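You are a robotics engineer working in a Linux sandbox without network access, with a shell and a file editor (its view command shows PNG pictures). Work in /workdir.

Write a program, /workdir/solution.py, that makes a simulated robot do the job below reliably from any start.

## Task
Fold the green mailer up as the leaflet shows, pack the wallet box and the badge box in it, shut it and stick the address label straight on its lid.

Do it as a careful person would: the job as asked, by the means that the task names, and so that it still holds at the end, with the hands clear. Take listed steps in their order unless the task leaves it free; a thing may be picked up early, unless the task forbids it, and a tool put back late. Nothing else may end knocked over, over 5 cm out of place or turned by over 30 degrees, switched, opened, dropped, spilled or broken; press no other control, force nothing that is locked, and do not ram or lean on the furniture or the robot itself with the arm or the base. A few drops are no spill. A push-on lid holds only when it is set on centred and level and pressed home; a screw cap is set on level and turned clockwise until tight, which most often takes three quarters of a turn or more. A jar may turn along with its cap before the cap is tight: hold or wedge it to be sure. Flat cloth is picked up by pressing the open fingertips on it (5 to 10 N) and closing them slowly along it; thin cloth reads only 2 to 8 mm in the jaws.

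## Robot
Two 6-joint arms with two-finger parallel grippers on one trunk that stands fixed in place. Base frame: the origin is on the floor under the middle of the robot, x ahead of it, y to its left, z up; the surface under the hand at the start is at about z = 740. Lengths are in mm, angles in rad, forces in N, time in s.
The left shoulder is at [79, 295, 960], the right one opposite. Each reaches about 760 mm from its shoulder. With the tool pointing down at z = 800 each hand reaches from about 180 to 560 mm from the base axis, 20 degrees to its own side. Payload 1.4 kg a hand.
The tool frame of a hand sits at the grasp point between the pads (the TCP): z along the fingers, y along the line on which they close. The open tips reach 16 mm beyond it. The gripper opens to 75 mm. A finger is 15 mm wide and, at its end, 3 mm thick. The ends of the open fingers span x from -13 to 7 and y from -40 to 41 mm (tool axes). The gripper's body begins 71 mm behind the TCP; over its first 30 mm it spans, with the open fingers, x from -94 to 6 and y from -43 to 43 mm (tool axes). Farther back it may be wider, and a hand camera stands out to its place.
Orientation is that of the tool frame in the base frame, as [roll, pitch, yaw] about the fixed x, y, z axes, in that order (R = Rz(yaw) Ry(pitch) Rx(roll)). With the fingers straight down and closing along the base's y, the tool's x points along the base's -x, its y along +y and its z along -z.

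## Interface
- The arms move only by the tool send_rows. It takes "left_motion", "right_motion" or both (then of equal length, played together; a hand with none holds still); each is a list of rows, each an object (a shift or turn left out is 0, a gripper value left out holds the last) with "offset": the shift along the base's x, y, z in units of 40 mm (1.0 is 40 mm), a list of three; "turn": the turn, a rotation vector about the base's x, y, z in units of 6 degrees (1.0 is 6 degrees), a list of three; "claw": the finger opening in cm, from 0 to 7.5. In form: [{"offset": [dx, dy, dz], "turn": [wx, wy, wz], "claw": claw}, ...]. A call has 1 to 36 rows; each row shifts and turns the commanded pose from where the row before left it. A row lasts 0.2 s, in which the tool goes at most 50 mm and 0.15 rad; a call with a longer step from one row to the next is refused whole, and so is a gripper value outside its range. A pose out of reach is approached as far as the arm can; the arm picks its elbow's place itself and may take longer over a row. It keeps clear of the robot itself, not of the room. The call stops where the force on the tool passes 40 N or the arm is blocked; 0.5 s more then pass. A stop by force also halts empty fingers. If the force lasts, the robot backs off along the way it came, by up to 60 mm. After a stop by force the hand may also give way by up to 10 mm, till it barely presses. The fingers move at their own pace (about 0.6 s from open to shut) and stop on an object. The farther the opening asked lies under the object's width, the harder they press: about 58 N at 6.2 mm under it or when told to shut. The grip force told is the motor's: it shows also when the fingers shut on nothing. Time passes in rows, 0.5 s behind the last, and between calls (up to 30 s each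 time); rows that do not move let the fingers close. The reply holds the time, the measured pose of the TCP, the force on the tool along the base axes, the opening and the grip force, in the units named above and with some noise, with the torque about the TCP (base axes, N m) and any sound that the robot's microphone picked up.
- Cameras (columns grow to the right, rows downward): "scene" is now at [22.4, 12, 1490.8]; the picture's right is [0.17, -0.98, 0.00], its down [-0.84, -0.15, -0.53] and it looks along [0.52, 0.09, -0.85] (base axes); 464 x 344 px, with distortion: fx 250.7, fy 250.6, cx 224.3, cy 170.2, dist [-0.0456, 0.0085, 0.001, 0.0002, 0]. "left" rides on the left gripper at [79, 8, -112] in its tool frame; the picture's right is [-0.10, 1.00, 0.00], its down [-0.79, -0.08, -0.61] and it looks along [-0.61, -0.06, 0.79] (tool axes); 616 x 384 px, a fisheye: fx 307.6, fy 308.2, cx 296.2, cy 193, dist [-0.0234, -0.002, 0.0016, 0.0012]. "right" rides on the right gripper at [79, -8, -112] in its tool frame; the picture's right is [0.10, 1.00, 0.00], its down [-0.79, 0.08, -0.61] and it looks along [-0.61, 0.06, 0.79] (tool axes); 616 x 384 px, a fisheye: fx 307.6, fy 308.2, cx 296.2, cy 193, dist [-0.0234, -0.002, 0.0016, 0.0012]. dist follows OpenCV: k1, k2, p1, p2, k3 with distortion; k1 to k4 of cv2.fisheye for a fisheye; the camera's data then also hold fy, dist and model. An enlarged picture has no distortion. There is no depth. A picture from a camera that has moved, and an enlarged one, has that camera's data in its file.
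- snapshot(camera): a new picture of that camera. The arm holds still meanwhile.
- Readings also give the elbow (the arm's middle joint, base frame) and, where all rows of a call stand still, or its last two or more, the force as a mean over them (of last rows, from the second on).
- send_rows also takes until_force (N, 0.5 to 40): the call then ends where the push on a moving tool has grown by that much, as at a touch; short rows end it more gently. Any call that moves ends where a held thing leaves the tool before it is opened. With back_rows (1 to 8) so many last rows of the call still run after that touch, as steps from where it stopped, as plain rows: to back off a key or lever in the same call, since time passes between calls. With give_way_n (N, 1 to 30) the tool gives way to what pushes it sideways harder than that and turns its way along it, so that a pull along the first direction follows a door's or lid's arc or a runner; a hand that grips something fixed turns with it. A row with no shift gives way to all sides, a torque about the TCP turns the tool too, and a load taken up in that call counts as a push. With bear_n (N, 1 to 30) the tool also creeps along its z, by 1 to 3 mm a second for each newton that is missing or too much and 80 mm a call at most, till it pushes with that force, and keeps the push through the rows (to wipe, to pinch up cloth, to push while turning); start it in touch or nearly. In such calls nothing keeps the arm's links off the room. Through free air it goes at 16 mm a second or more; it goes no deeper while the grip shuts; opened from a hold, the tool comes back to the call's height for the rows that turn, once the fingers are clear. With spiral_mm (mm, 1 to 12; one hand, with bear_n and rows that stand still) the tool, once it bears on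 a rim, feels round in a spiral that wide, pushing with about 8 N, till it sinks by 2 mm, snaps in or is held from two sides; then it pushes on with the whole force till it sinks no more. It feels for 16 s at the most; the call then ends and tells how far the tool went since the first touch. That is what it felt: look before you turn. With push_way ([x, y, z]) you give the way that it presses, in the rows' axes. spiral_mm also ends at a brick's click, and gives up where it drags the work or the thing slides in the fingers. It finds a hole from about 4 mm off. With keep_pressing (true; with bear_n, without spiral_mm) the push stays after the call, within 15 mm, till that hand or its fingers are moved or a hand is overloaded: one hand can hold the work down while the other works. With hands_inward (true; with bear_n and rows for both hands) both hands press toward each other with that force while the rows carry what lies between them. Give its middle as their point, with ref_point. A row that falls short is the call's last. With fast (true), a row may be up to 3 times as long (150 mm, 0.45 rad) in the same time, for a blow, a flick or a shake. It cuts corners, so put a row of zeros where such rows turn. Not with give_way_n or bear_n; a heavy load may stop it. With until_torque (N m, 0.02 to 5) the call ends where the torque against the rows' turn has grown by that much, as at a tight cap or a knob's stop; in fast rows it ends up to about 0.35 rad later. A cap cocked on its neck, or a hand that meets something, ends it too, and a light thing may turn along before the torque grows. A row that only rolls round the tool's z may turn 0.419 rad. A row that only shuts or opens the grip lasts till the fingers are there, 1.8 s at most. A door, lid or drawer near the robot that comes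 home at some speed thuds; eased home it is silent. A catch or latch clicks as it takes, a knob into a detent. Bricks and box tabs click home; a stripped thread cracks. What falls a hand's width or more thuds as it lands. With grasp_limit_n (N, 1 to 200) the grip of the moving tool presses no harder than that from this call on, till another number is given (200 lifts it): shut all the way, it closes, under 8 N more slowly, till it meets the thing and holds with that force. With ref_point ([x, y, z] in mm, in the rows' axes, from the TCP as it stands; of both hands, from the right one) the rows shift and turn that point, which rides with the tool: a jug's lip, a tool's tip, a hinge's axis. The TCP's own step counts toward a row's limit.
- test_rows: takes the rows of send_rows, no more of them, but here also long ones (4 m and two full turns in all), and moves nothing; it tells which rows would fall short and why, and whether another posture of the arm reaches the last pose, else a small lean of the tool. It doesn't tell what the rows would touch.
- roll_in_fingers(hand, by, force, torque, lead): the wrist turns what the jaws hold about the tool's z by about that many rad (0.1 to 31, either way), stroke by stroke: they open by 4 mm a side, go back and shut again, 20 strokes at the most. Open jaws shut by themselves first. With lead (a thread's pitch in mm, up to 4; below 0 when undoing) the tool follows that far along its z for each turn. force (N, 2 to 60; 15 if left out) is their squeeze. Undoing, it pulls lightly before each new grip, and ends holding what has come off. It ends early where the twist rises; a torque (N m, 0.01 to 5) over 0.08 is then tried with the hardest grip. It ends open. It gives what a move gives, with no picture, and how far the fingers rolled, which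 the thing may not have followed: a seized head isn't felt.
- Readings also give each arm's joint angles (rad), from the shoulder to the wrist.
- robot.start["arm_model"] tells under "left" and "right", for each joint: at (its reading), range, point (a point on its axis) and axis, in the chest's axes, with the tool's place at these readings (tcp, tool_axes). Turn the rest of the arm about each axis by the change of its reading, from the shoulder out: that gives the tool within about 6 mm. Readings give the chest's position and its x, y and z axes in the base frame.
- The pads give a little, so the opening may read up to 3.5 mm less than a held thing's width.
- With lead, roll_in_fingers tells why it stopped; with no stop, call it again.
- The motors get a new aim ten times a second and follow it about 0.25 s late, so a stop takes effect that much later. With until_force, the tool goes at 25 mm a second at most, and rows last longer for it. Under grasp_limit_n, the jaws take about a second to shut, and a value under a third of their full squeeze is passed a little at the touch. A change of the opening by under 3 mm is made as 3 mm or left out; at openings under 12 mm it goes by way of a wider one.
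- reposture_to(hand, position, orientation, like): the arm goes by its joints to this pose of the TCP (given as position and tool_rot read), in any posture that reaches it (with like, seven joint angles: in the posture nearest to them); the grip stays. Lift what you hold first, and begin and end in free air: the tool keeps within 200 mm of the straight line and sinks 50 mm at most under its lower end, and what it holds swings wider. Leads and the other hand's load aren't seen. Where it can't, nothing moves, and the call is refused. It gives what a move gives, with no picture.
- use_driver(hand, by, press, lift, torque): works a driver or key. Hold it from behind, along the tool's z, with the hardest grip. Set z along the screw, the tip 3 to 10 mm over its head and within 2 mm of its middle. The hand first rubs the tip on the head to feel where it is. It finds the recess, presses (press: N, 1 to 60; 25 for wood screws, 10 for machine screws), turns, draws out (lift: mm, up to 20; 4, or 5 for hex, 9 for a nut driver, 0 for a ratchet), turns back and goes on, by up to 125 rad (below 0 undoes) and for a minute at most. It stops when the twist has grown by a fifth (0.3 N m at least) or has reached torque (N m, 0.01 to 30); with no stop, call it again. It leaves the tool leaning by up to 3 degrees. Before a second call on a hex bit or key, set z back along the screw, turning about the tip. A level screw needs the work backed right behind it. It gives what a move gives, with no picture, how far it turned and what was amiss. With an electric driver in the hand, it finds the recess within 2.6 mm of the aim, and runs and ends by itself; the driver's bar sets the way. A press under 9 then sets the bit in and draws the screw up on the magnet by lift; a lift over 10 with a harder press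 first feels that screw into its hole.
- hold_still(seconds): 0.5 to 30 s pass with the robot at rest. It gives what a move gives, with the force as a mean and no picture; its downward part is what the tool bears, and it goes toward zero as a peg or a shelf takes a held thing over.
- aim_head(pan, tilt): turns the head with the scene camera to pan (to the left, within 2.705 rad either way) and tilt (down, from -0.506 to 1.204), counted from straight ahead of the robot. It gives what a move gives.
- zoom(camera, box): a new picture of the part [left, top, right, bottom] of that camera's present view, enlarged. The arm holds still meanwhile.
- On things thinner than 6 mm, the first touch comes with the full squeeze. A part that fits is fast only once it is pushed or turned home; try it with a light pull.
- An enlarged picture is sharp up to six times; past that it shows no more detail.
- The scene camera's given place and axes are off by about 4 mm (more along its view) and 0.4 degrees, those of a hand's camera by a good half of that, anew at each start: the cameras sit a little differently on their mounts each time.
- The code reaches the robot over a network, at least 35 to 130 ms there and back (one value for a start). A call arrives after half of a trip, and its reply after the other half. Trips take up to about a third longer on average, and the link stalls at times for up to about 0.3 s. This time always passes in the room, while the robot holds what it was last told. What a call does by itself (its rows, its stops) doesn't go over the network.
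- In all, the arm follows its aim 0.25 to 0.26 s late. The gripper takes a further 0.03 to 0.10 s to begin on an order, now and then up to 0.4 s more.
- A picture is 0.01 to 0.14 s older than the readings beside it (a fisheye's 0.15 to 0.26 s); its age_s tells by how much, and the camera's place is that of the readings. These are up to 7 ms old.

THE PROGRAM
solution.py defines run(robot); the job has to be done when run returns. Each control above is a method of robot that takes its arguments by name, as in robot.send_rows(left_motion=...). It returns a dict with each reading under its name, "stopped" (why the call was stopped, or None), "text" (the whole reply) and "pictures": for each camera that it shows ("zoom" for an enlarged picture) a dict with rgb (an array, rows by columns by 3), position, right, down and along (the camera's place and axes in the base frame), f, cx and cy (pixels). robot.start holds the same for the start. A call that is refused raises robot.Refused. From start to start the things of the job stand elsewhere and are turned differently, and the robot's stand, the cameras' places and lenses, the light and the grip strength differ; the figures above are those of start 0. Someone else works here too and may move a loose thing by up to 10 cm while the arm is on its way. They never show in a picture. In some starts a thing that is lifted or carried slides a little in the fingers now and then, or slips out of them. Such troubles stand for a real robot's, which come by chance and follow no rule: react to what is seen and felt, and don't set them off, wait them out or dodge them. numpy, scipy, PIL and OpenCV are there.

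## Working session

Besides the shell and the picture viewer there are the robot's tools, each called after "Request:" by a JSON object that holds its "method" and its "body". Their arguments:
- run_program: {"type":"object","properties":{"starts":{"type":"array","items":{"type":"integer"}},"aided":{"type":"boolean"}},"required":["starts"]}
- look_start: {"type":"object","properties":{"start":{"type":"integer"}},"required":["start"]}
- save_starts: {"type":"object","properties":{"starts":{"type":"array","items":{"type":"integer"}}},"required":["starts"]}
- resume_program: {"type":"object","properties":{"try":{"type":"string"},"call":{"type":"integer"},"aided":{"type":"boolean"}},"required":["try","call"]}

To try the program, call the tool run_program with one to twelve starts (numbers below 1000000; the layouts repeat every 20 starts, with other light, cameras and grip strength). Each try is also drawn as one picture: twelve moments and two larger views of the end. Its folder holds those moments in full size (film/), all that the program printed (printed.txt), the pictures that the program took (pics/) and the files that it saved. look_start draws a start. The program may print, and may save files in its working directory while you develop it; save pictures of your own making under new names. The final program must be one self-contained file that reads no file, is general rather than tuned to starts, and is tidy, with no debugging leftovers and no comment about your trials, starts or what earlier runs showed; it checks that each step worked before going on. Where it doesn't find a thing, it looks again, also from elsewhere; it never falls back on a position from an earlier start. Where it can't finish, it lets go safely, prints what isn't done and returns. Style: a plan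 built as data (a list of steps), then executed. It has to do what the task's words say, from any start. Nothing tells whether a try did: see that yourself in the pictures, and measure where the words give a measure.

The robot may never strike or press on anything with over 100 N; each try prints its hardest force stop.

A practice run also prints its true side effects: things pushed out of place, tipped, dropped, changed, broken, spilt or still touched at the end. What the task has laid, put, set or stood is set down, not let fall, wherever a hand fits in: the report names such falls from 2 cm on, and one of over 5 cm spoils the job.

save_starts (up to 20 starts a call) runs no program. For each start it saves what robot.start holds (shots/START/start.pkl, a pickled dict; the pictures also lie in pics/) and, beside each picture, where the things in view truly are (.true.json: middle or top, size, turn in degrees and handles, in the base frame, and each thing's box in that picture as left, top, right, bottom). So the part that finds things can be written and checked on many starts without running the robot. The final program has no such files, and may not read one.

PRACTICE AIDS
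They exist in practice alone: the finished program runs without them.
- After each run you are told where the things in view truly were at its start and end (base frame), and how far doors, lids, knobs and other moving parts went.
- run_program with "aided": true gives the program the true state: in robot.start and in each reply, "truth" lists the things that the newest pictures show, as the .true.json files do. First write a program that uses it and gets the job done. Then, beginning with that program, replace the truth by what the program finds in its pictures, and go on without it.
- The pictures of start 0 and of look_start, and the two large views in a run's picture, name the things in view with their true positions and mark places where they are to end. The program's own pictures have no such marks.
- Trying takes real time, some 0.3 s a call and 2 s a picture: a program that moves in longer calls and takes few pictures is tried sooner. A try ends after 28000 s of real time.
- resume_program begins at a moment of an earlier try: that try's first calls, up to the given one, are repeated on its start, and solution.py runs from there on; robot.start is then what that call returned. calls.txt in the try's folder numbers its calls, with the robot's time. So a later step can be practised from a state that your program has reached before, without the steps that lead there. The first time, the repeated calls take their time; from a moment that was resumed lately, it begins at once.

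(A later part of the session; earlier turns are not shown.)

View /tmp/m.png

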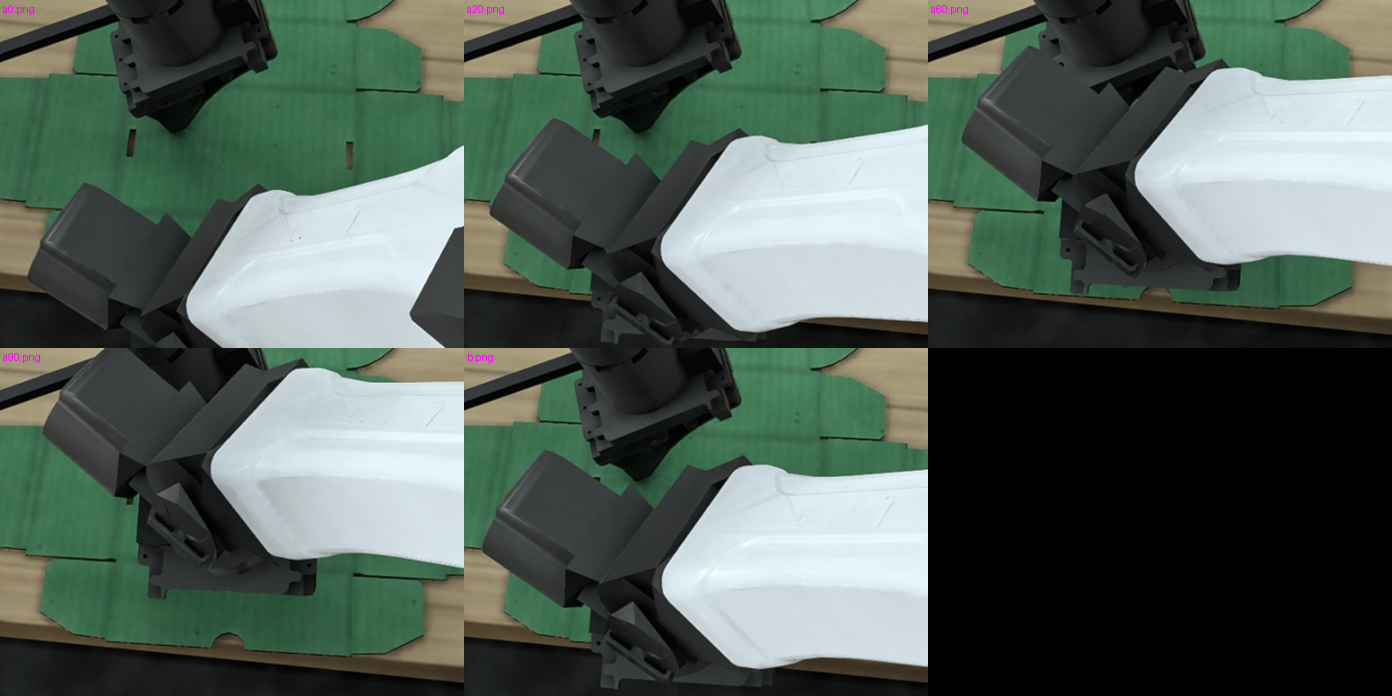

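```bash
cd /workdir && ls -la . dev tools runs
```

```text
.:
total 72
drwxr-xr-x  9 agent agent  4096 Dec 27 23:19 .
drwxr-xr-x 22 root  root   4096 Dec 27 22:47 ..
drwxr-xr-x  2 agent agent  4096 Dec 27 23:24 __pycache__
drwxr-xr-x  2 agent agent  4096 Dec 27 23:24 dev
drwxr-xr-x  2 agent agent  4096 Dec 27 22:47 pics
drwxr-xr-x 11 agent agent  4096 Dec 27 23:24 runs
drwxr-xr-x 22 agent agent  4096 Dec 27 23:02 shots
-rw-r--r--  1 agent agent 30851 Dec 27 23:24 solution.py
drwxr-xr-x  3 agent agent  4096 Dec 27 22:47 start0
drwxr-xr-x  2 agent agent  4096 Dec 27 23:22 tools

dev:
total 68
drwxr-xr-x 2 agent agent  4096 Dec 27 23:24 .
drwxr-xr-x 9 agent agent  4096 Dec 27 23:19 ..
-rw-r--r-- 1 agent agent 16223 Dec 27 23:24 a_core.py
-rw-r--r-- 1 agent agent  7657 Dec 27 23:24 b_blank.py
-rw-r--r-- 1 agent agent  2379 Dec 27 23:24 cal_dev.py
-rw-r--r-- 1 agent agent  2567 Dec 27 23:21 dbg.py
-rw-r--r-- 1 agent agent  1163 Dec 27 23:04 e1.py
-rw-r--r-- 1 agent agent  1876 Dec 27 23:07 e2.py
-rw-r--r-- 1 agent agent  1181 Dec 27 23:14 e3.py
-rw-r--r-- 1 agent agent  3141 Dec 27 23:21 e4.py
-rw-r--r-- 1 agent agent  2025 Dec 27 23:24 e5.py
-rw-r--r-- 1 agent agent  1904 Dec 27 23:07 kin0.py
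-rw-r--r-- 1 agent agent  2930 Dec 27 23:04 lib0.py

runs:
total 44
drwxr-xr-x 11 agent agent 4096 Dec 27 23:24 .
drwxr-xr-x  9 agent agent 4096 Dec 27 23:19 ..
drwxr-xr-x  3 agent agent 4096 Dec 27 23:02 002_start1
drwxr-xr-x  4 agent agent 4096 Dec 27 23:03 003_start14
drwxr-xr-x  4 agent agent 4096 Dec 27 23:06 004_start14
drwxr-xr-x  4 agent agent 4096 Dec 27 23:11 005_start14
drwxr-xr-x  4 agent agent 4096 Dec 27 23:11 005_start18
drwxr-xr-x  4 agent agent 4096 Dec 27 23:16 006_start14
drwxr-xr-x  4 agent agent 4096 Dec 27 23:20 007_start14
drwxr-xr-x  4 agent agent 4096 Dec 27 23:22 008_start14
drwxr-xr-x  4 agent agent 4096 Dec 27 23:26 009_start14

tools:
total 48
drwxr-xr-x 2 agent agent 4096 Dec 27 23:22 .
drwxr-xr-x 9 agent agent 4096 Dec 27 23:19 ..
-rwxr-xr-x 1 agent agent  105 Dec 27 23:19 build.sh
-rw-r--r-- 1 agent agent 3273 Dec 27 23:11 calfit.py
-rw-r--r-- 1 agent agent 3477 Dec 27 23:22 calgls.py
-rw-r--r-- 1 agent agent 2663 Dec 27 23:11 calmodel.py
-rw-r--r-- 1 agent agent  343 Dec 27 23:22 env.py
-rw-r--r-- 1 agent agent  671 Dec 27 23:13 fric.py
-rw-r--r-- 1 agent agent  734 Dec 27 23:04 geom.py
-rw-r--r-- 1 agent agent  660 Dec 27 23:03 mont.py
-rw-r--r-- 1 agent agent 1191 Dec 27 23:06 rect.py
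-rw-r--r-- 1 agent agent  747 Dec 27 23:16 t3.py
```

```bash
cd /workdir && cat dev/a_core.py
```

```text
import numpy as np
import cv2
from scipy.spatial.transform import Rotation

SIDES = ("left", "right")
TABLE = 740.0
TIP = np.array([1.5, 0.0, 16.0])


class Trouble(Exception):
    """A step could not be done or did not work."""


# ---------------------------------------------------------------- poses

def unit(v):
    v = np.asarray(v, float)
    return v / np.linalg.norm(v)


def spin(axis, angle):
    """Rotation matrix about a unit axis (rad)."""
    x, y, z = axis
    k = np.array([[0, -z, y], [z, 0, -x], [-y, x, 0]])
    return np.eye(3) + np.sin(angle) * k + (1 - np.cos(angle)) * k @ k


def from_vector(v):
    size = np.linalg.norm(v)
    return spin(np.asarray(v) / size, size) if size > 1e-12 else np.eye(3)


def to_vector(rot):
    return cv2.Rodrigues(np.ascontiguousarray(rot))[0].ravel() if np.trace(rot) < 2.9 else \
        np.array([rot[2, 1] - rot[1, 2], rot[0, 2] - rot[2, 0], rot[1, 0] - rot[0, 1]]) \
        * (0.5 + (3 - np.trace(rot)) / 12)


def pose(place=(0, 0, 0), rot=None):
    t = np.eye(4)
    t[:3, 3] = place
    if rot is not None:
        t[:3, :3] = rot
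    return t


def about(point, axis, degrees):
    """The motion that turns about a line."""
    rot = spin(unit(axis), np.radians(degrees))
    return pose(point - rot @ np.asarray(point, float), rot)


def flat(x, y, yaw, z=TABLE):
    return pose((x, y, z), spin((0, 0, 1), np.radians(yaw)))


def yaw_of(t):
    return np.degrees(np.arctan2(t[1, 0], t[0, 0]))


def wrap(degrees, period=360.0):
    return (degrees + period / 2) % period - period / 2


def inv(t):
    return pose(-t[:3, :3].T @ t[:3, 3], t[:3, :3].T)


def carry(t, points):
    return np.asarray(points, float) @ t[:3, :3].T + t[:3, 3]


def gap(a, b):
    """Shift and turn that take pose a to pose b."""
    return np.r_[b[:3, 3] - a[:3, 3], to_vector(b[:3, :3] @ a[:3, :3].T)]


def nudged(t, d):
    return pose(t[:3, 3] + d[:3], from_vector(d[3:]) @ t[:3, :3])


def hand(tip, along=(0, 0, -1), face=(-1, 0, 0)):
    """Tool pose from its shut fingertips, the way they point and the way the camera side faces."""
    z = unit(along)
    x = unit(np.asarray(face, float) - np.dot(face, z) * z)
    rot = np.column_stack([x, np.cross(z, x), z])
    return pose(np.asarray(tip, float) - rot @ TIP, rot)


def raised(t, height):
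    return pose((0, 0, height)) @ t


# ---------------------------------------------------------------- one arm

class Arm:
    """Kinematics of one arm, with what is known of its joint errors and friction."""

    JOINTS = [0, 1, 3, 4, 5, 6]
    STIFFNESS = np.array([80, 80, 80, 10, 10, 10]) * 1000.0
    PLAY = np.radians([0.23, 0.13, 0.14, 0.15, 0.16, 0.27])
    DROOP = np.radians([0, 0, 0, 0.28, 0.12, 0.08])
    # The errors: joint offsets (6), the foot's shift and turn (6), the camera mount's (6), the amount of play.
    USUAL = np.r_[np.zeros(18), 1.0]
    SPREAD = np.r_[np.radians([0.8, 0.8, 0.8, 2.5, 1.5, 3]), 4, 4, 2.5, np.radians([0.45, 0.45, 0.01]),
                   [1.0] * 3, np.radians([0.15] * 3), 0.35]

    def __init__(self, start, side):
        model, chest = start["arm_model"][side], np.array(start["chest position"])
        self.side = side
        self.sign = 1 if side == "left" else -1
        self.zero = np.array(model["at"])[self.JOINTS]
        self.limits = np.array(model["range"])[self.JOINTS]
        self.points = np.array(model["point"])[self.JOINTS] + chest
        self.axes = np.array([unit(a) for a in np.array(model["axis"])[self.JOINTS]])
        self.home = pose(model["tcp"] + chest, Rotation.from_matrix(np.transpose(model["tool_axes"])).as_matrix())
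        self.errors = self.USUAL.copy()
        self.lag = np.radians([[0.35, 0.85, 0.75, 0.8, 0.65, 0.4]] * 2)
        self.way = np.zeros(6)
        self.command = None
        self.read(start)
        self.restart()
        self.mount = inv(self.reading) @ View(start["pictures"][side]).pose

    def read(self, reply):
        rot = Rotation.from_euler("xyz", reply[self.side + "_tool_rot"]).as_matrix()
        self.reading = pose(reply[self.side + "_position"], rot)
        self.q = self.solve(self.reading, np.array(reply[self.side + "_joint angles"])[self.JOINTS])[0]
        self.command = self.reading if self.command is None else self.command
        self.wound = self.solve(self.command, self.q)[0] - self.q
        self.slack = np.tanh(self.wound / (0.6 * self.lag.mean(0)))
        self.width = reply[self.side + "_width"]
        self.force = np.array(reply[self.side + "_contact_force"])

    def chain(self, q):
        """The tool's pose, and a point and the direction of each joint's axis."""
        rot, shift = np.eye(3), np.zeros(3)
        points, axes = np.empty((6, 3)), np.empty((6, 3))
        for i in range(6):
            points[i], axes[i] = rot @ self.points[i] + shift, rot @ self.axes[i]
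            rot = rot @ spin(self.axes[i], q[i] - self.zero[i])
            shift = points[i] - rot @ self.points[i]
        return pose(shift, rot) @ self.home, points, axes

    def jacobian(self, q):
        tool, points, axes = self.chain(q)
        return tool, np.vstack([np.cross(axes, tool[:3, 3] - points).T, axes.T])

    def solve(self, target, q=None):
        """Joint angles for a tool pose, and how far (rad) they stay from their ends."""
        if q is None:
            away = target[:2, 3] - self.points[0, :2]
            q = [np.arctan2(away[1], away[0]) * self.axes[0, 2], 0.4, 1.7, 0.8, 1.57, 0.0]
        q, scale = np.array(q, float), np.array([1, 1, 1, 200, 200, 200])
        for _ in range(40):
            tool, jac = self.jacobian(q)
            miss, jac = gap(tool, target) * scale, jac * scale[:, None]
            if np.linalg.norm(miss) < 0.02:
                return q, np.minimum(q - self.limits[:, 0], self.limits[:, 1] - q).min()
            step = np.linalg.solve(jac.T @ jac + 10 * np.eye(6), jac.T @ miss)
            q += step * min(1, 0.5 / np.abs(step).max())
        return q, -9.0

    def weight(self, q):
        """Rough gravity torque on each joint (N m)."""
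        tool, points, axes = self.chain(q)
        masses = np.array([1.3, 1.0, 0.45, 0.4, 0.7])[:, None]
        middles = np.vstack([(points[1:4] + points[2:5]) / 2, points[5], carry(tool, (-35, 0, -95))])
        levers = [((middles[max(j - 1, 0):] - points[j]) * masses[max(j - 1, 0):]).sum(0) for j in range(6)]
        return (axes * np.cross(levers, (0, 0, -0.00981))).sum(1)

    def true_joints(self, q, slack, errors):
        return q + errors[:6] + self.DROOP * np.tanh(self.weight(q) / 0.1) - errors[18] * self.PLAY * slack

    def foot(self, errors):
        """The motion from where the arm is said to be mounted to where it is."""
        return nudged(pose(self.points[0]), errors[6:12]) @ pose(-self.points[0])

    def true_tool(self, q, slack, errors):
        return self.foot(errors) @ self.chain(self.true_joints(q, slack, errors))[0]

    def tool(self):
        """Where the tool truly is."""
        return self.true_tool(self.q, self.slack, self.errors)

    def tip(self):
        return carry(self.tool(), TIP)

    def lens(self, errors=None):
        """The camera's pose in the tool frame."""
        return nudged(self.mount, (self.errors if errors is None else errors)[12:18])

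    def miss(self):
        """From where the fingertips are to where they are wanted."""
        return carry(self.aim, TIP) - self.tip()

    def push(self):
        """The force that the fingertips exert, from how far the joints are wound up."""
        wound = self.wound - np.clip(self.wound, -self.lag[0], self.lag[1]) * 0.9
        tool, points, axes = self.chain(self.q)
        levers = np.cross(axes, carry(tool, TIP) - points)
        return np.linalg.lstsq(levers / self.STIFFNESS[:, None], wound, rcond=None)[0]

    def row(self, target, force):
        """The row that takes the tool to a true pose, allowing for friction, play and a wanted push."""
        q, room = self.solve(inv(self.foot(self.errors)) @ target, self.aim_q)
        if room < -1:
            raise Trouble(f"the {self.side} hand can't reach {np.round(target[:3, 3])}")
        self.way = np.clip(self.way + (q - self.aim_q) / np.radians(0.15), -1, 1)
        self.aim, self.aim_q = target, q
        wind = self.way * np.where(self.way > 0, self.lag[1], self.lag[0]) + self.load
        tool, points, axes = self.chain(q)
        wind += np.cross(axes, carry(tool, TIP) - points) @ force / self.STIFFNESS
        motors = 2 * q - self.true_joints(q, np.tanh(wind / (0.6 * self.lag.mean(0))), self.errors) + wind
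        motors = np.clip(motors, self.limits[:, 0] + 0.02, self.limits[:, 1] - 0.02)
        step = gap(self.command, self.chain(motors)[0])
        step /= max(1, np.linalg.norm(step[:3]) / 49, np.linalg.norm(step[3:]) / 0.148)
        self.command = nudged(self.command, step)
        return {"offset": (step[:3] / 40).tolist(), "turn": (np.degrees(step[3:]) / 6).tolist()}

    def learn_friction(self):
        """After a move through free air: note how far each joint trails."""
        trail = self.wound - self.load
        for j in np.flatnonzero(np.abs(self.way) == 1):
            k = int(self.way[j] > 0)
            self.lag[k, j] += 0.3 * (np.clip(trail[j] * self.way[j], 0, 0.03) - self.lag[k, j])

    def restart(self):
        """Plan on from where the tool is."""
        self.aim_q = self.true_joints(self.q, self.slack, self.errors)
        self.aim = self.tool()
        self.load = np.zeros(6)


# ---------------------------------------------------------------- pictures

class View:
    """A picture with its camera."""

    def __init__(self, picture):
        self.rgb = np.asarray(picture["rgb"])
        axes = np.column_stack([picture["right"], picture["down"], picture["along"]])
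        self.pose = pose(picture["position"], Rotation.from_matrix(axes).as_matrix())
        self.focal = np.array([picture["f"], picture.get("fy", picture["f"])], float)
        self.centre = np.array([picture["cx"], picture["cy"]], float)
        self.model, self.dist = picture.get("model"), picture.get("dist")
        self.hidden = np.zeros(self.rgb.shape[:2], np.uint8)

    def project(self, points, camera=None):
        q = carry(inv(self.pose if camera is None else camera), points)
        d = self.dist
        if self.model == "fisheye":
            r = np.hypot(q[..., 0], q[..., 1]) + 1e-9
            t = np.minimum(np.arctan2(r, q[..., 2]), 1.6)
            xy = q[..., :2] * (t * (1 + d[0] * t**2 + d[1] * t**4 + d[2] * t**6 + d[3] * t**8) / r)[..., None]
        else:
            xy = q[..., :2] / np.maximum(q[..., 2:], 1.0)
            if self.model == "radial":
                x, y = xy[..., 0], xy[..., 1]
                r2 = x * x + y * y
                k = 1 + d[0] * r2 + d[1] * r2**2 + d[4] * r2**3
                xy = np.stack([x * k + 2 * d[2] * x * y + d[3] * (r2 + 2 * x * x),
                               y * k + d[2] * (r2 + 2 * y * y) + 2 * d[3] * x * y], -1)
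        return xy * self.focal + self.centre

    def colours(self, blur=0.7):
        """The picture as floats, with what the hands hide blanked out."""
        image = cv2.GaussianBlur(self.rgb.astype(np.float32), (0, 0), blur)
        image[self.hidden > 0] = np.nan
        return image

    def from_above(self, frame, xs, ys, z=0.0):
        """The picture laid out on a plane of a frame; rows follow ys and columns xs."""
        x, y = np.meshgrid(xs, ys)
        return sample(self.colours(), self.project(carry(frame, np.stack([x, y, 0 * x + z], -1))))


def sample(image, at):
    at = np.clip(at, -9, 9999).astype(np.float32)
    return cv2.remap(image, at[..., 0], at[..., 1], cv2.INTER_LINEAR,
                     borderMode=cv2.BORDER_CONSTANT, borderValue=(np.nan,) * 4)


def greenness(image):
    return (image[..., 1] - image[..., 0]) / (image.sum(-1) + 30)


# ---------------------------------------------------------------- both arms

class Rig:
    """Moves the arms along true poses and takes pictures."""

    def __init__(self, robot):
        self.robot = robot
        self.arms = {side: Arm(robot.start, side) for side in SIDES}
        self.heard = ""
        self.scene_error = np.eye(4)

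    def note(self, reply):
        for arm in self.arms.values():
            if arm.side + "_position" in reply:
                arm.read(reply)
        self.heard += "".join(line for line in reply["text"].lower().splitlines() if "click" in line)
        return reply

    def rows_to(self, arm, targets, step):
        """Split a path through the targets into poses one row apart."""
        poses, last = [], arm.aim
        for target in targets:
            d = gap(last @ pose(TIP), target @ pose(TIP))
            count = max(1, int(np.ceil(max(np.linalg.norm(d[:3]) / step,
                                           np.linalg.norm(d[3:]) / min(0.11, step / 150)))))
            poses += [nudged(last @ pose(TIP), d * (i + 1) / count) @ pose(-TIP) for i in range(count)]
            last = target
        return poses

    def move(self, paths, step=30.0, claws=None, forces=None, free=False, **options):
        """Take each named hand through its poses, at most step mm a row, both in the same time."""
        claws, forces = claws or {}, forces or {}
        paths = {side: self.rows_to(self.arms[side], path if isinstance(path, list) else [path], step)
                 for side, path in paths.items()}
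        count = max(len(path) for path in paths.values())
        if free:
            for side in paths:
                self.arms[side].load = np.zeros(6)
        for first in range(0, count, 36):
            motions = {}
            for side, path in paths.items():
                force = forces.get(side, np.zeros(3))
                rows = [self.arms[side].row(path[min(i, len(path) - 1)], force)
                        for i in range(first, min(first + 36, count))]
                if side in claws:
                    rows[0]["claw"] = claws[side] / 10
                motions[side + "_motion"] = rows
            reply = self.note(self.robot.send_rows(**motions, **options))
            if reply["stopped"] or "out of reach" in reply["text"]:
                for side in paths:
                    self.arms[side].command = self.arms[side].reading
                    self.arms[side].restart()
                raise Trouble("a move was cut short: " + str(reply["stopped"] or "out of reach"))
        if free:
            for side in paths:
                self.arms[side].learn_friction()

    def settle(self, side, within=1.2, tries=3):
        """In free air: bring the fingertips closer to their aim."""
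        arm = self.arms[side]
        for _ in range(tries):
            if np.linalg.norm(arm.miss()) < within:
                break
            short = arm.aim_q - arm.true_joints(arm.q, arm.slack, arm.errors)
            turn_back = (np.abs(short) > np.radians(0.12)) & (short * arm.way <= 0)
            arm.way[turn_back] = np.sign(short[turn_back]) * 0.8
            arm.load = np.where(turn_back, 0, arm.load + short * (short * arm.way > 0))
            self.move({side: arm.aim})

    def look(self, camera):
        view = View(self.note(self.robot.snapshot(camera=camera))["pictures"][camera])
        if camera == "scene":
            view.pose = self.scene_error @ view.pose
        else:
            view.pose = self.arms[camera].tool() @ self.arms[camera].lens()
        return view

    def zoom(self, camera, view, points, margin=6):
        """An enlarged picture of the part of a view that holds the points."""
        at, size = view.project(points), np.array(view.rgb.shape[1::-1], float)
        low, high = at.min(0) - margin, at.max(0) + margin
        half = size * np.clip(((high - low) / size).max(), 1 / 6, 1) / 2
        middle = np.clip((low + high) / 2, half, size - half)
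        reply = self.robot.zoom(camera=camera, box=np.r_[middle - half, middle + half].tolist())
        close = View(reply["pictures"]["zoom"])
        if camera == "scene":
            close.pose = self.scene_error @ close.pose
        else:
            arm = self.arms[camera]
            close.pose = arm.tool() @ arm.lens() @ inv(arm.reading @ arm.mount) @ close.pose
        return close
```

```bash
cd /workdir && cat dev/b_blank.py dev/dbg.py dev/cal_dev.py dev/e5.py
```

```text
# ---------------------------------------------------------------- the flat blank

# The mailer's frame lies on the table under the middle of its base: x to the right, y toward the lid.
HALF_OUTLINE = [(10.5, -110.3), (80.3, -110.3), (80.3, -108.5), (102.5, -107), (127.3, -92.7), (127.3, -58),
                (124, -54.5), (124, -52.7), (143, -52.7), (143, -48.7), (206, -45.7), (206, 45.7), (143, 48.7),
                (143, 52.7), (124, 52.7), (124, 54.5), (127.3, 58), (127.3, 92.7), (102.5, 106.7), (80.3, 108.3),
                (80.3, 110.3), (72.5, 113), (85, 116), (97, 124), (110, 138), (121.7, 155), (121.7, 185.3),
                (72.5, 202.7), (72.5, 210), (67.5, 210), (67.5, 242), (66, 249.7), (61.6, 256.1), (55.2, 260.5),
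                (47.5, 262)]
OUTLINE = np.array(HALF_OUTLINE + [(-x, y) for x, y in HALF_OUTLINE[::-1]] + [(-7.4, -102.9), (0, -99.8), (7.4, -102.9)])
CARD = 3.0


def rim(outline, step=4.0, z=CARD):
    """Points along an anticlockwise outline, and the outward direction at each."""
    points, outward = [], []
    for a, b in zip(outline, np.roll(outline, -1, 0)):
        length = np.linalg.norm(b - a)
        if length > 6:
            for t in np.linspace(2, length - 2, int(length / step)) / length:
                points.append([*(a + t * (b - a)), z])
                outward.append([(b - a)[1] / length, (a - b)[0] / length, 0])
    return np.array(points), np.array(outward)


def card_and_table(view):
    """Soft masks of green card and of bare table."""
    image = view.colours()
    green = np.nan_to_num(greenness(image), nan=0.03)
    masks = green > 0.05, (green < 0.015) & (np.nan_to_num(image.sum(-1)) > 150)
    return [cv2.GaussianBlur(m.astype(np.float32), (0, 0), 1.5) for m in masks]


def spot_blank(view):
    """The rough pose of the flat blank, by sliding and turning its shape over the green on the table."""
    cell = 4.0
    xs, ys = np.arange(-100, 1000, cell), np.arange(-750, 750, cell)
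    green = greenness(view.from_above(pose((0, 0, TABLE)), xs, ys))
    votes = np.where(green > 0.05, 1.0, np.where(green < 0.0, -0.7, 0.0)).astype(np.float32)
    best = (0.0, None)
    for yaw in range(-180, 180, 3):
        shape = np.zeros((151, 151), np.uint8)
        corners = OUTLINE @ flat(0, 0, yaw)[:2, :2].T / cell + 75
        cv2.fillPoly(shape, [np.round(corners).astype(np.int32)], 1)
        stamp = shape - 0.7 * (cv2.dilate(shape, np.ones((7, 7))) - shape)
        _, score, _, (col, row) = cv2.minMaxLoc(cv2.matchTemplate(votes, stamp.astype(np.float32), cv2.TM_CCORR))
        if score / shape.sum() > best[0]:
            best = (score / shape.sum(), flat(xs[col + 75], ys[row + 75], yaw))
    return best[1] if best[0] > 0.55 else None


def across(view, camera, points, outward):
    """Where rim points fall in a picture, and the outward direction across the rim there."""
    at = view.project(points, camera)
    along = view.project(points + np.cross((0, 0, 1), outward), camera) - at
    normal = np.column_stack([along[:, 1], -along[:, 0]]) / (np.linalg.norm(along, axis=1)[:, None] + 1e-9)
    return at, normal * np.sign(((view.project(points + outward, camera) - at) * normal).sum(1))[:, None]


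def sight_blank(view, blank, slop):
    """The camera's pose in the flat blank's frame and its covariance, from the blank's outline.

    slop is how far (degrees) the camera may point from where the view has it."""
    points, outward = rim(OUTLINE)
    card, table = card_and_table(view)
    image = view.colours()
    shade = np.ascontiguousarray(image[..., 1] - image[..., 0])
    guess = inv(blank) @ view.pose

    def agreement(camera):
        inner = sample(card, view.project((points - 5 * outward)[None, ::3], camera))
        return np.nansum(inner * sample(table, view.project((points + 5 * outward)[None, ::3], camera)))

    turns = np.radians(np.arange(-slop, slop + 0.1, 1.0))
    camera = max((guess @ pose(rot=from_vector((a, b, c))) for a in turns for b in turns for c in turns[::2]),
                 key=agreement)
    trust = np.diag([0.003] * 3 + [100] * 3)
    for reach in (14, 10, 7, 5, 3, 3, 3):
        at, normal = across(view, camera, points, outward)
        offsets = np.arange(-reach - 3, reach + 3.01, 0.25)
        lines = at[:, None] + offsets[None, :, None] * normal[:, None]
        profile = sample(shade, lines)
        fall = np.nan_to_num(profile[:, 8:-16] - profile[:, 16:-8])
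        fall *= (sample(card, lines)[:, :-24] > 0.6) & (sample(table, lines)[:, 24:] > 0.6)
        peak = fall.argmax(1)
        found = (fall.max(1) > 6) & (peak > 0) & (peak < fall.shape[1] - 1)
        seen = offsets[12:-12][peak]
        probes = np.diag([0.1] * 3 + [0.0005] * 3)
        jac = np.column_stack([((view.project(points, nudged(camera, d)) - at) * normal).sum(1) / d.max()
                               for d in probes])
        step = np.zeros(6)
        for _ in range(8):
            weights = found / (1 + ((seen - jac @ step) / (reach / 5)) ** 2)
            information = jac.T @ (jac * weights[:, None]) + trust
            step = np.linalg.solve(information, jac.T @ (weights * seen) - trust @ gap(guess, camera))
        camera = nudged(camera, step)
    agreeing = found & (np.abs(seen - jac @ step) < 1.2)
    if agreeing.sum() < 70 or agreeing.sum() < 0.7 * found.sum():
        return None
    return camera, np.linalg.inv(information) * 1.5


def level(t):
    """The pose on the table that is nearest to t."""
    return flat(t[0, 3], t[1, 3], yaw_of(t))


class Calibration:
    """Finds the arms' joint errors, the cameras' mounts and the blank's pose from sightings of the blank."""

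    WOBBLE = np.radians([0.1, 0.1, 0.05, 0.18, 0.13, 0.18])

    def __init__(self, rig, blank):
        self.rig, self.blank, self.sightings = rig, blank, []
        self.first_seen = np.r_[blank[:2, 3], yaw_of(blank), TABLE]

    def add(self, side, view):
        arm = self.rig.arms[side]
        first = sum(s[0] is arm for s in self.sightings) < 2
        sighting = sight_blank(view, self.blank, 8 if first else 3)
        if sighting is not None:
            self.sightings.append((arm, arm.q.copy(), arm.slack.copy(), *sighting))
            self.solve()
        return sighting is not None

    def solve(self):
        arms = list(self.rig.arms.values())
        size = len(Arm.USUAL)
        usual = np.r_[Arm.USUAL, Arm.USUAL, self.first_seen]
        spread = np.r_[Arm.SPREAD, Arm.SPREAD, 4, 4, 0.3, 0.2]
        x = usual.copy()

        def camera(x, arm, q, slack):
            errors = x[size * arms.index(arm):][:size]
            return inv(flat(*x[-4:])) @ arm.true_tool(q, slack, errors) @ arm.lens(errors)

        for _ in range(3):
            information, pull = np.diag(spread ** -2.0), (usual - x) / spread**2
            for arm, q, slack, seen, covariance in self.sightings:
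                now, jac = camera(x, arm, q, slack), np.zeros((6, len(x)))
                own = size * arms.index(arm)
                for i in [*range(own, own + size), -4, -3, -2, -1]:
                    probe = np.eye(len(x))[i] * spread[i] * 0.01
                    jac[:, i] = gap(now, camera(x + probe, arm, q, slack)) / probe[i]
                wobble = jac[:, own:own + 6] * self.WOBBLE
                weight = np.linalg.inv(covariance + wobble @ wobble.T + np.diag([0.2] * 3 + [1e-6] * 3))
                information += jac.T @ weight @ jac
                pull += jac.T @ weight @ gap(now, seen)
            x += np.linalg.solve(information, pull)
        self.blank = flat(*x[-4:])
        for i, arm in enumerate(arms):
            arm.errors = x[size * i:][:size]
            arm.restart()


# ---------------------------------------------------------------- development only
import sys, pickle, time, traceback
np.set_printoptions(precision=1, suppress=True, linewidth=200)
LOG = open('log.txt', 'w', buffering=1)
def log(*a):
    print(*a, file=LOG)
class Spy:
    def __init__(s, robot, calls=0):
        s._r = robot; s.start = robot.start; s.Refused = robot.Refused; s.calls = calls; s.truth = {}; s.last = {}
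        s.eat(robot.start)
    def eat(s, r):
        for t in r.get('truth') or []: s.truth[t['name'].replace('green mailer ', '')] = dict(t, call=s.calls)
        s.last = r
    def __getattr__(s, name):
        f = getattr(s._r, name)
        def g(**kw):
            r = f(**kw); s.calls += 1; s.eat(r)
            extra = [l for l in r['text'].split('\n') if any(w in l for w in ('sound', 'heard', 'click', 'reach', 'stopped', 'thud', 'left the'))]
            if extra: log('   !', s.calls, extra)
            return r
        return g
    def angles(s):
        short = lambda n: ''.join(w[0] for w in n.split()).upper() if n != 'left outer wall' or True else n
        out = ' '.join(f"{short(n)}={t['now']:.0f}" for n, t in sorted(s.truth.items()) if 'now' in t and t['call'] == s.calls and abs(t['now']) > 0.5)
        m = s.truth.get('green mailer')
        return out + (f" M={m['centre']} {m['yaw']} t{m['tilt']}" if m else '')
def state(rig, side, tag='', frame=None):
    a = rig.arms[side]; F = np.eye(4) if frame is None else inv(frame); R = F[:3, :3]
    log(f'[{rig.robot.calls}]', tag, side[0], 'tip', carry(F, a.tip()), 'miss', R @ a.miss(), 'push', R @ a.push(), f'w{a.width:.0f}', rig.robot.angles())
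import types
_m = types.ModuleType('sol'); sys.modules['sol'] = _m
def _register():
    for k, v in list(globals().items()):
        if isinstance(v, type) and v.__module__ in (__name__, 'sol', 'builtins') and k not in ('Spy',) and not k.startswith('_'):
            try: v.__module__ = 'sol'; setattr(_m, k, v)
            except TypeError: pass
def save(name, **things):
    _register()
    rig = things['rig']; robot = rig.robot; rig.robot = None
    pickle.dump(dict(things, calls=robot.calls), open(name + '.pkl', 'wb')); rig.robot = robot
    log('saved', name, 'at call', robot.calls)
def restore(robot, path):
    _register()
    d = pickle.load(open('/workdir/runs/' + path + '.pkl', 'rb'))
    d['rig'].robot = Spy(robot, d['calls'])
    return d
def keep(view, name):
    cv2.imwrite(name + '.png', view.rgb[:, :, ::-1])
    pickle.dump({k: v for k, v in view.__dict__.items()}, open(name + '.view', 'wb'))
def park(side):
    s=1 if side=='left' else -1
    return hand((290,s*410,950))
def tour(arm, blank):
    """Poses from which the hand's camera sees the blank."""
    out=[]
    middle=carry(blank,(0,40,0))
    base=np.degrees(np.arctan2(*(middle-arm.points[0])[1::-1]))
    for turn,steep,dist in ((0,62,270),(-70,55,230),(-35,85,240),(35,45,230),(80,70,230),(30,88,210),(0,45,200)):
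        for shift in (0,40,80,120):
            a=np.radians(base+turn*arm.sign); e=np.radians(steep)
            look=np.array([np.cos(a)*np.cos(e),np.sin(a)*np.cos(e),-np.sin(e)])
            target=middle+unit((arm.points[0]-middle)*[1,1,0])*shift
            ee=e+np.radians(24)
            along=np.array([np.cos(a)*np.cos(ee),np.sin(a)*np.cos(ee),-np.sin(ee)])
            t=hand((0,0,0),along,(-np.cos(a)*np.sin(ee),-np.sin(a)*np.sin(ee),-np.cos(ee)))
            t[:3,3]+=target-look*dist-(t@arm.mount)[:3,3]
            t[2,3]+=max(0,TABLE+60-carry(t,TIP)[2])
            q,room=arm.solve(t)
            if room>0.15 and t[0,3]>220: out.append(t); break
    return out
def calibrate(robot):
    rig=Rig(Spy(robot)); t0=time.process_time()
    rig.move({s:park(s) for s in SIDES},claws={s:0 for s in SIDES},free=True)
    rig.note(rig.robot.aim_head(pan=0.1,tilt=1.0))
    scene=rig.look('scene'); blank=spot_blank(scene); log(blank[:3,3],yaw_of(blank),rig.robot.angles(),time.process_time()-t0)
    close=rig.zoom('scene',scene,carry(blank,rim(OUTLINE)[0]))
    cam,_=sight_blank(close,blank,2); blank=level(close.pose@inv(cam)); log(blank[:3,3],yaw_of(blank),(close.pose@inv(cam))[:3,2:])
    cal=Calibration(rig,blank)
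    for side in SIDES:
        arm=rig.arms[side]
        for t in tour(arm,cal.blank):
            rig.move({side:t},step=40,free=True); state(rig,side,'tour')
            v=rig.look(side); before=v.pose; ok=cal.add(side,v)
            log(ok, 'innov',gap(before,cal.blank@cal.sightings[-1][3])*[1,1,1,57,57,57],'blank',cal.blank[:3,3],round(yaw_of(cal.blank),1),np.degrees(arm.errors[:6]),arm.errors[10:13],round(time.process_time()-t0,1))
        rig.move({side:[raised(arm.aim,40),park(side)]},step=40,free=True); state(rig,side,'park')
        log('lag',np.degrees(arm.lag))
    blank=cal.blank
    rig.scene_error=blank@cam@inv(close.pose)
    log('scene',gap(close.pose,blank@cam)*[1,1,1,57,57,57])
    save('cal',rig=rig,blank=blank)
    return rig,blank
def run(robot):
    rig,M=calibrate(robot); R=M[:3,:3]
    L,Rt=rig.arms['left'],rig.arms['right']
    def H(tip,along=(0,0,-1),face=(0,-1,0)): return M@hand(tip,along,face)
    def pic(name,P=((-100,-120,0),(100,60,60))):
        keep(rig.zoom('scene',scene,carry(M,P)),name)
    scene=rig.look('scene')
    hold=H((-45,15,3),(0.35,0,-1),(-1,-0.3,0))
    rig.move({'left':[raised(hold,60),raised(hold,8)]},free=True); state(rig,'left','above',M)
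    rig.move({'left':hold},step=4,forces={'left':np.array([0,0,-3.])}); state(rig,'left','touch',M)
    rig.move({'left':hold},step=4,forces={'left':np.array([0,0,-12.])}); state(rig,'left','hold',M)
    th=np.radians(22)
    al=(0,np.sin(th),-np.cos(th)); fc=(1,0,0)
    rig.move({'right':[H((45,-122,80),al,fc),H((45,-120,10),al,fc)]},free=True); state(rig,'right','pre',M)
    rig.move({'right':H((45,-118,1.5),al,fc)},step=4,free=True); state(rig,'right','down',M)
    rig.settle('right'); state(rig,'right','settled',M); pic('a0'); rig.look('right')
    save('edge',rig=rig,M=M,scene=scene)
    rig.move({'right':H((45,-112,1.5),al,fc)},step=3); state(rig,'right','in',M)
    rig.move({'right':H((45,-112,1.5),al,fc)},step=3,forces={'right':R@[0,3,0]}); state(rig,'right','push',M)
    for a in (5,10,20,30,45,60,75,90):
        t=np.radians(a); r=60.5-min(a,45)/45*10
        rig.move({'right':H((45,-51.5-r*np.cos(t),1.5+r*np.sin(t)),al,fc)},step=3,forces={'right':R@[0,3*max(0,1-a/45),0]}); state(rig,'right',f'a{a}',M)
        if a in (20,60,90): pic(f'a{a}')
    rig.move({'right':H((45,-100,50),al,fc)},step=8); state(rig,'right','back',M); pic('b')
    for a in (105,120,135):
        t=np.radians(a); r=48
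        rig.move({'right':[H((45,-60,48),al,fc),H((45,-51.5-r*np.cos(t),1.5+r*np.sin(t)),al,fc)]},step=6); state(rig,'right',f'a{a}',M)
        rig.move({'right':[H((45,-60,48),al,fc),H((45,-100,50),al,fc)]},step=8); state(rig,'right','back',M)
    pic('c')
    rig.note(rig.robot.hold_still(seconds=20)); state(rig,'right','later',M); state(rig,'left','',M)
```

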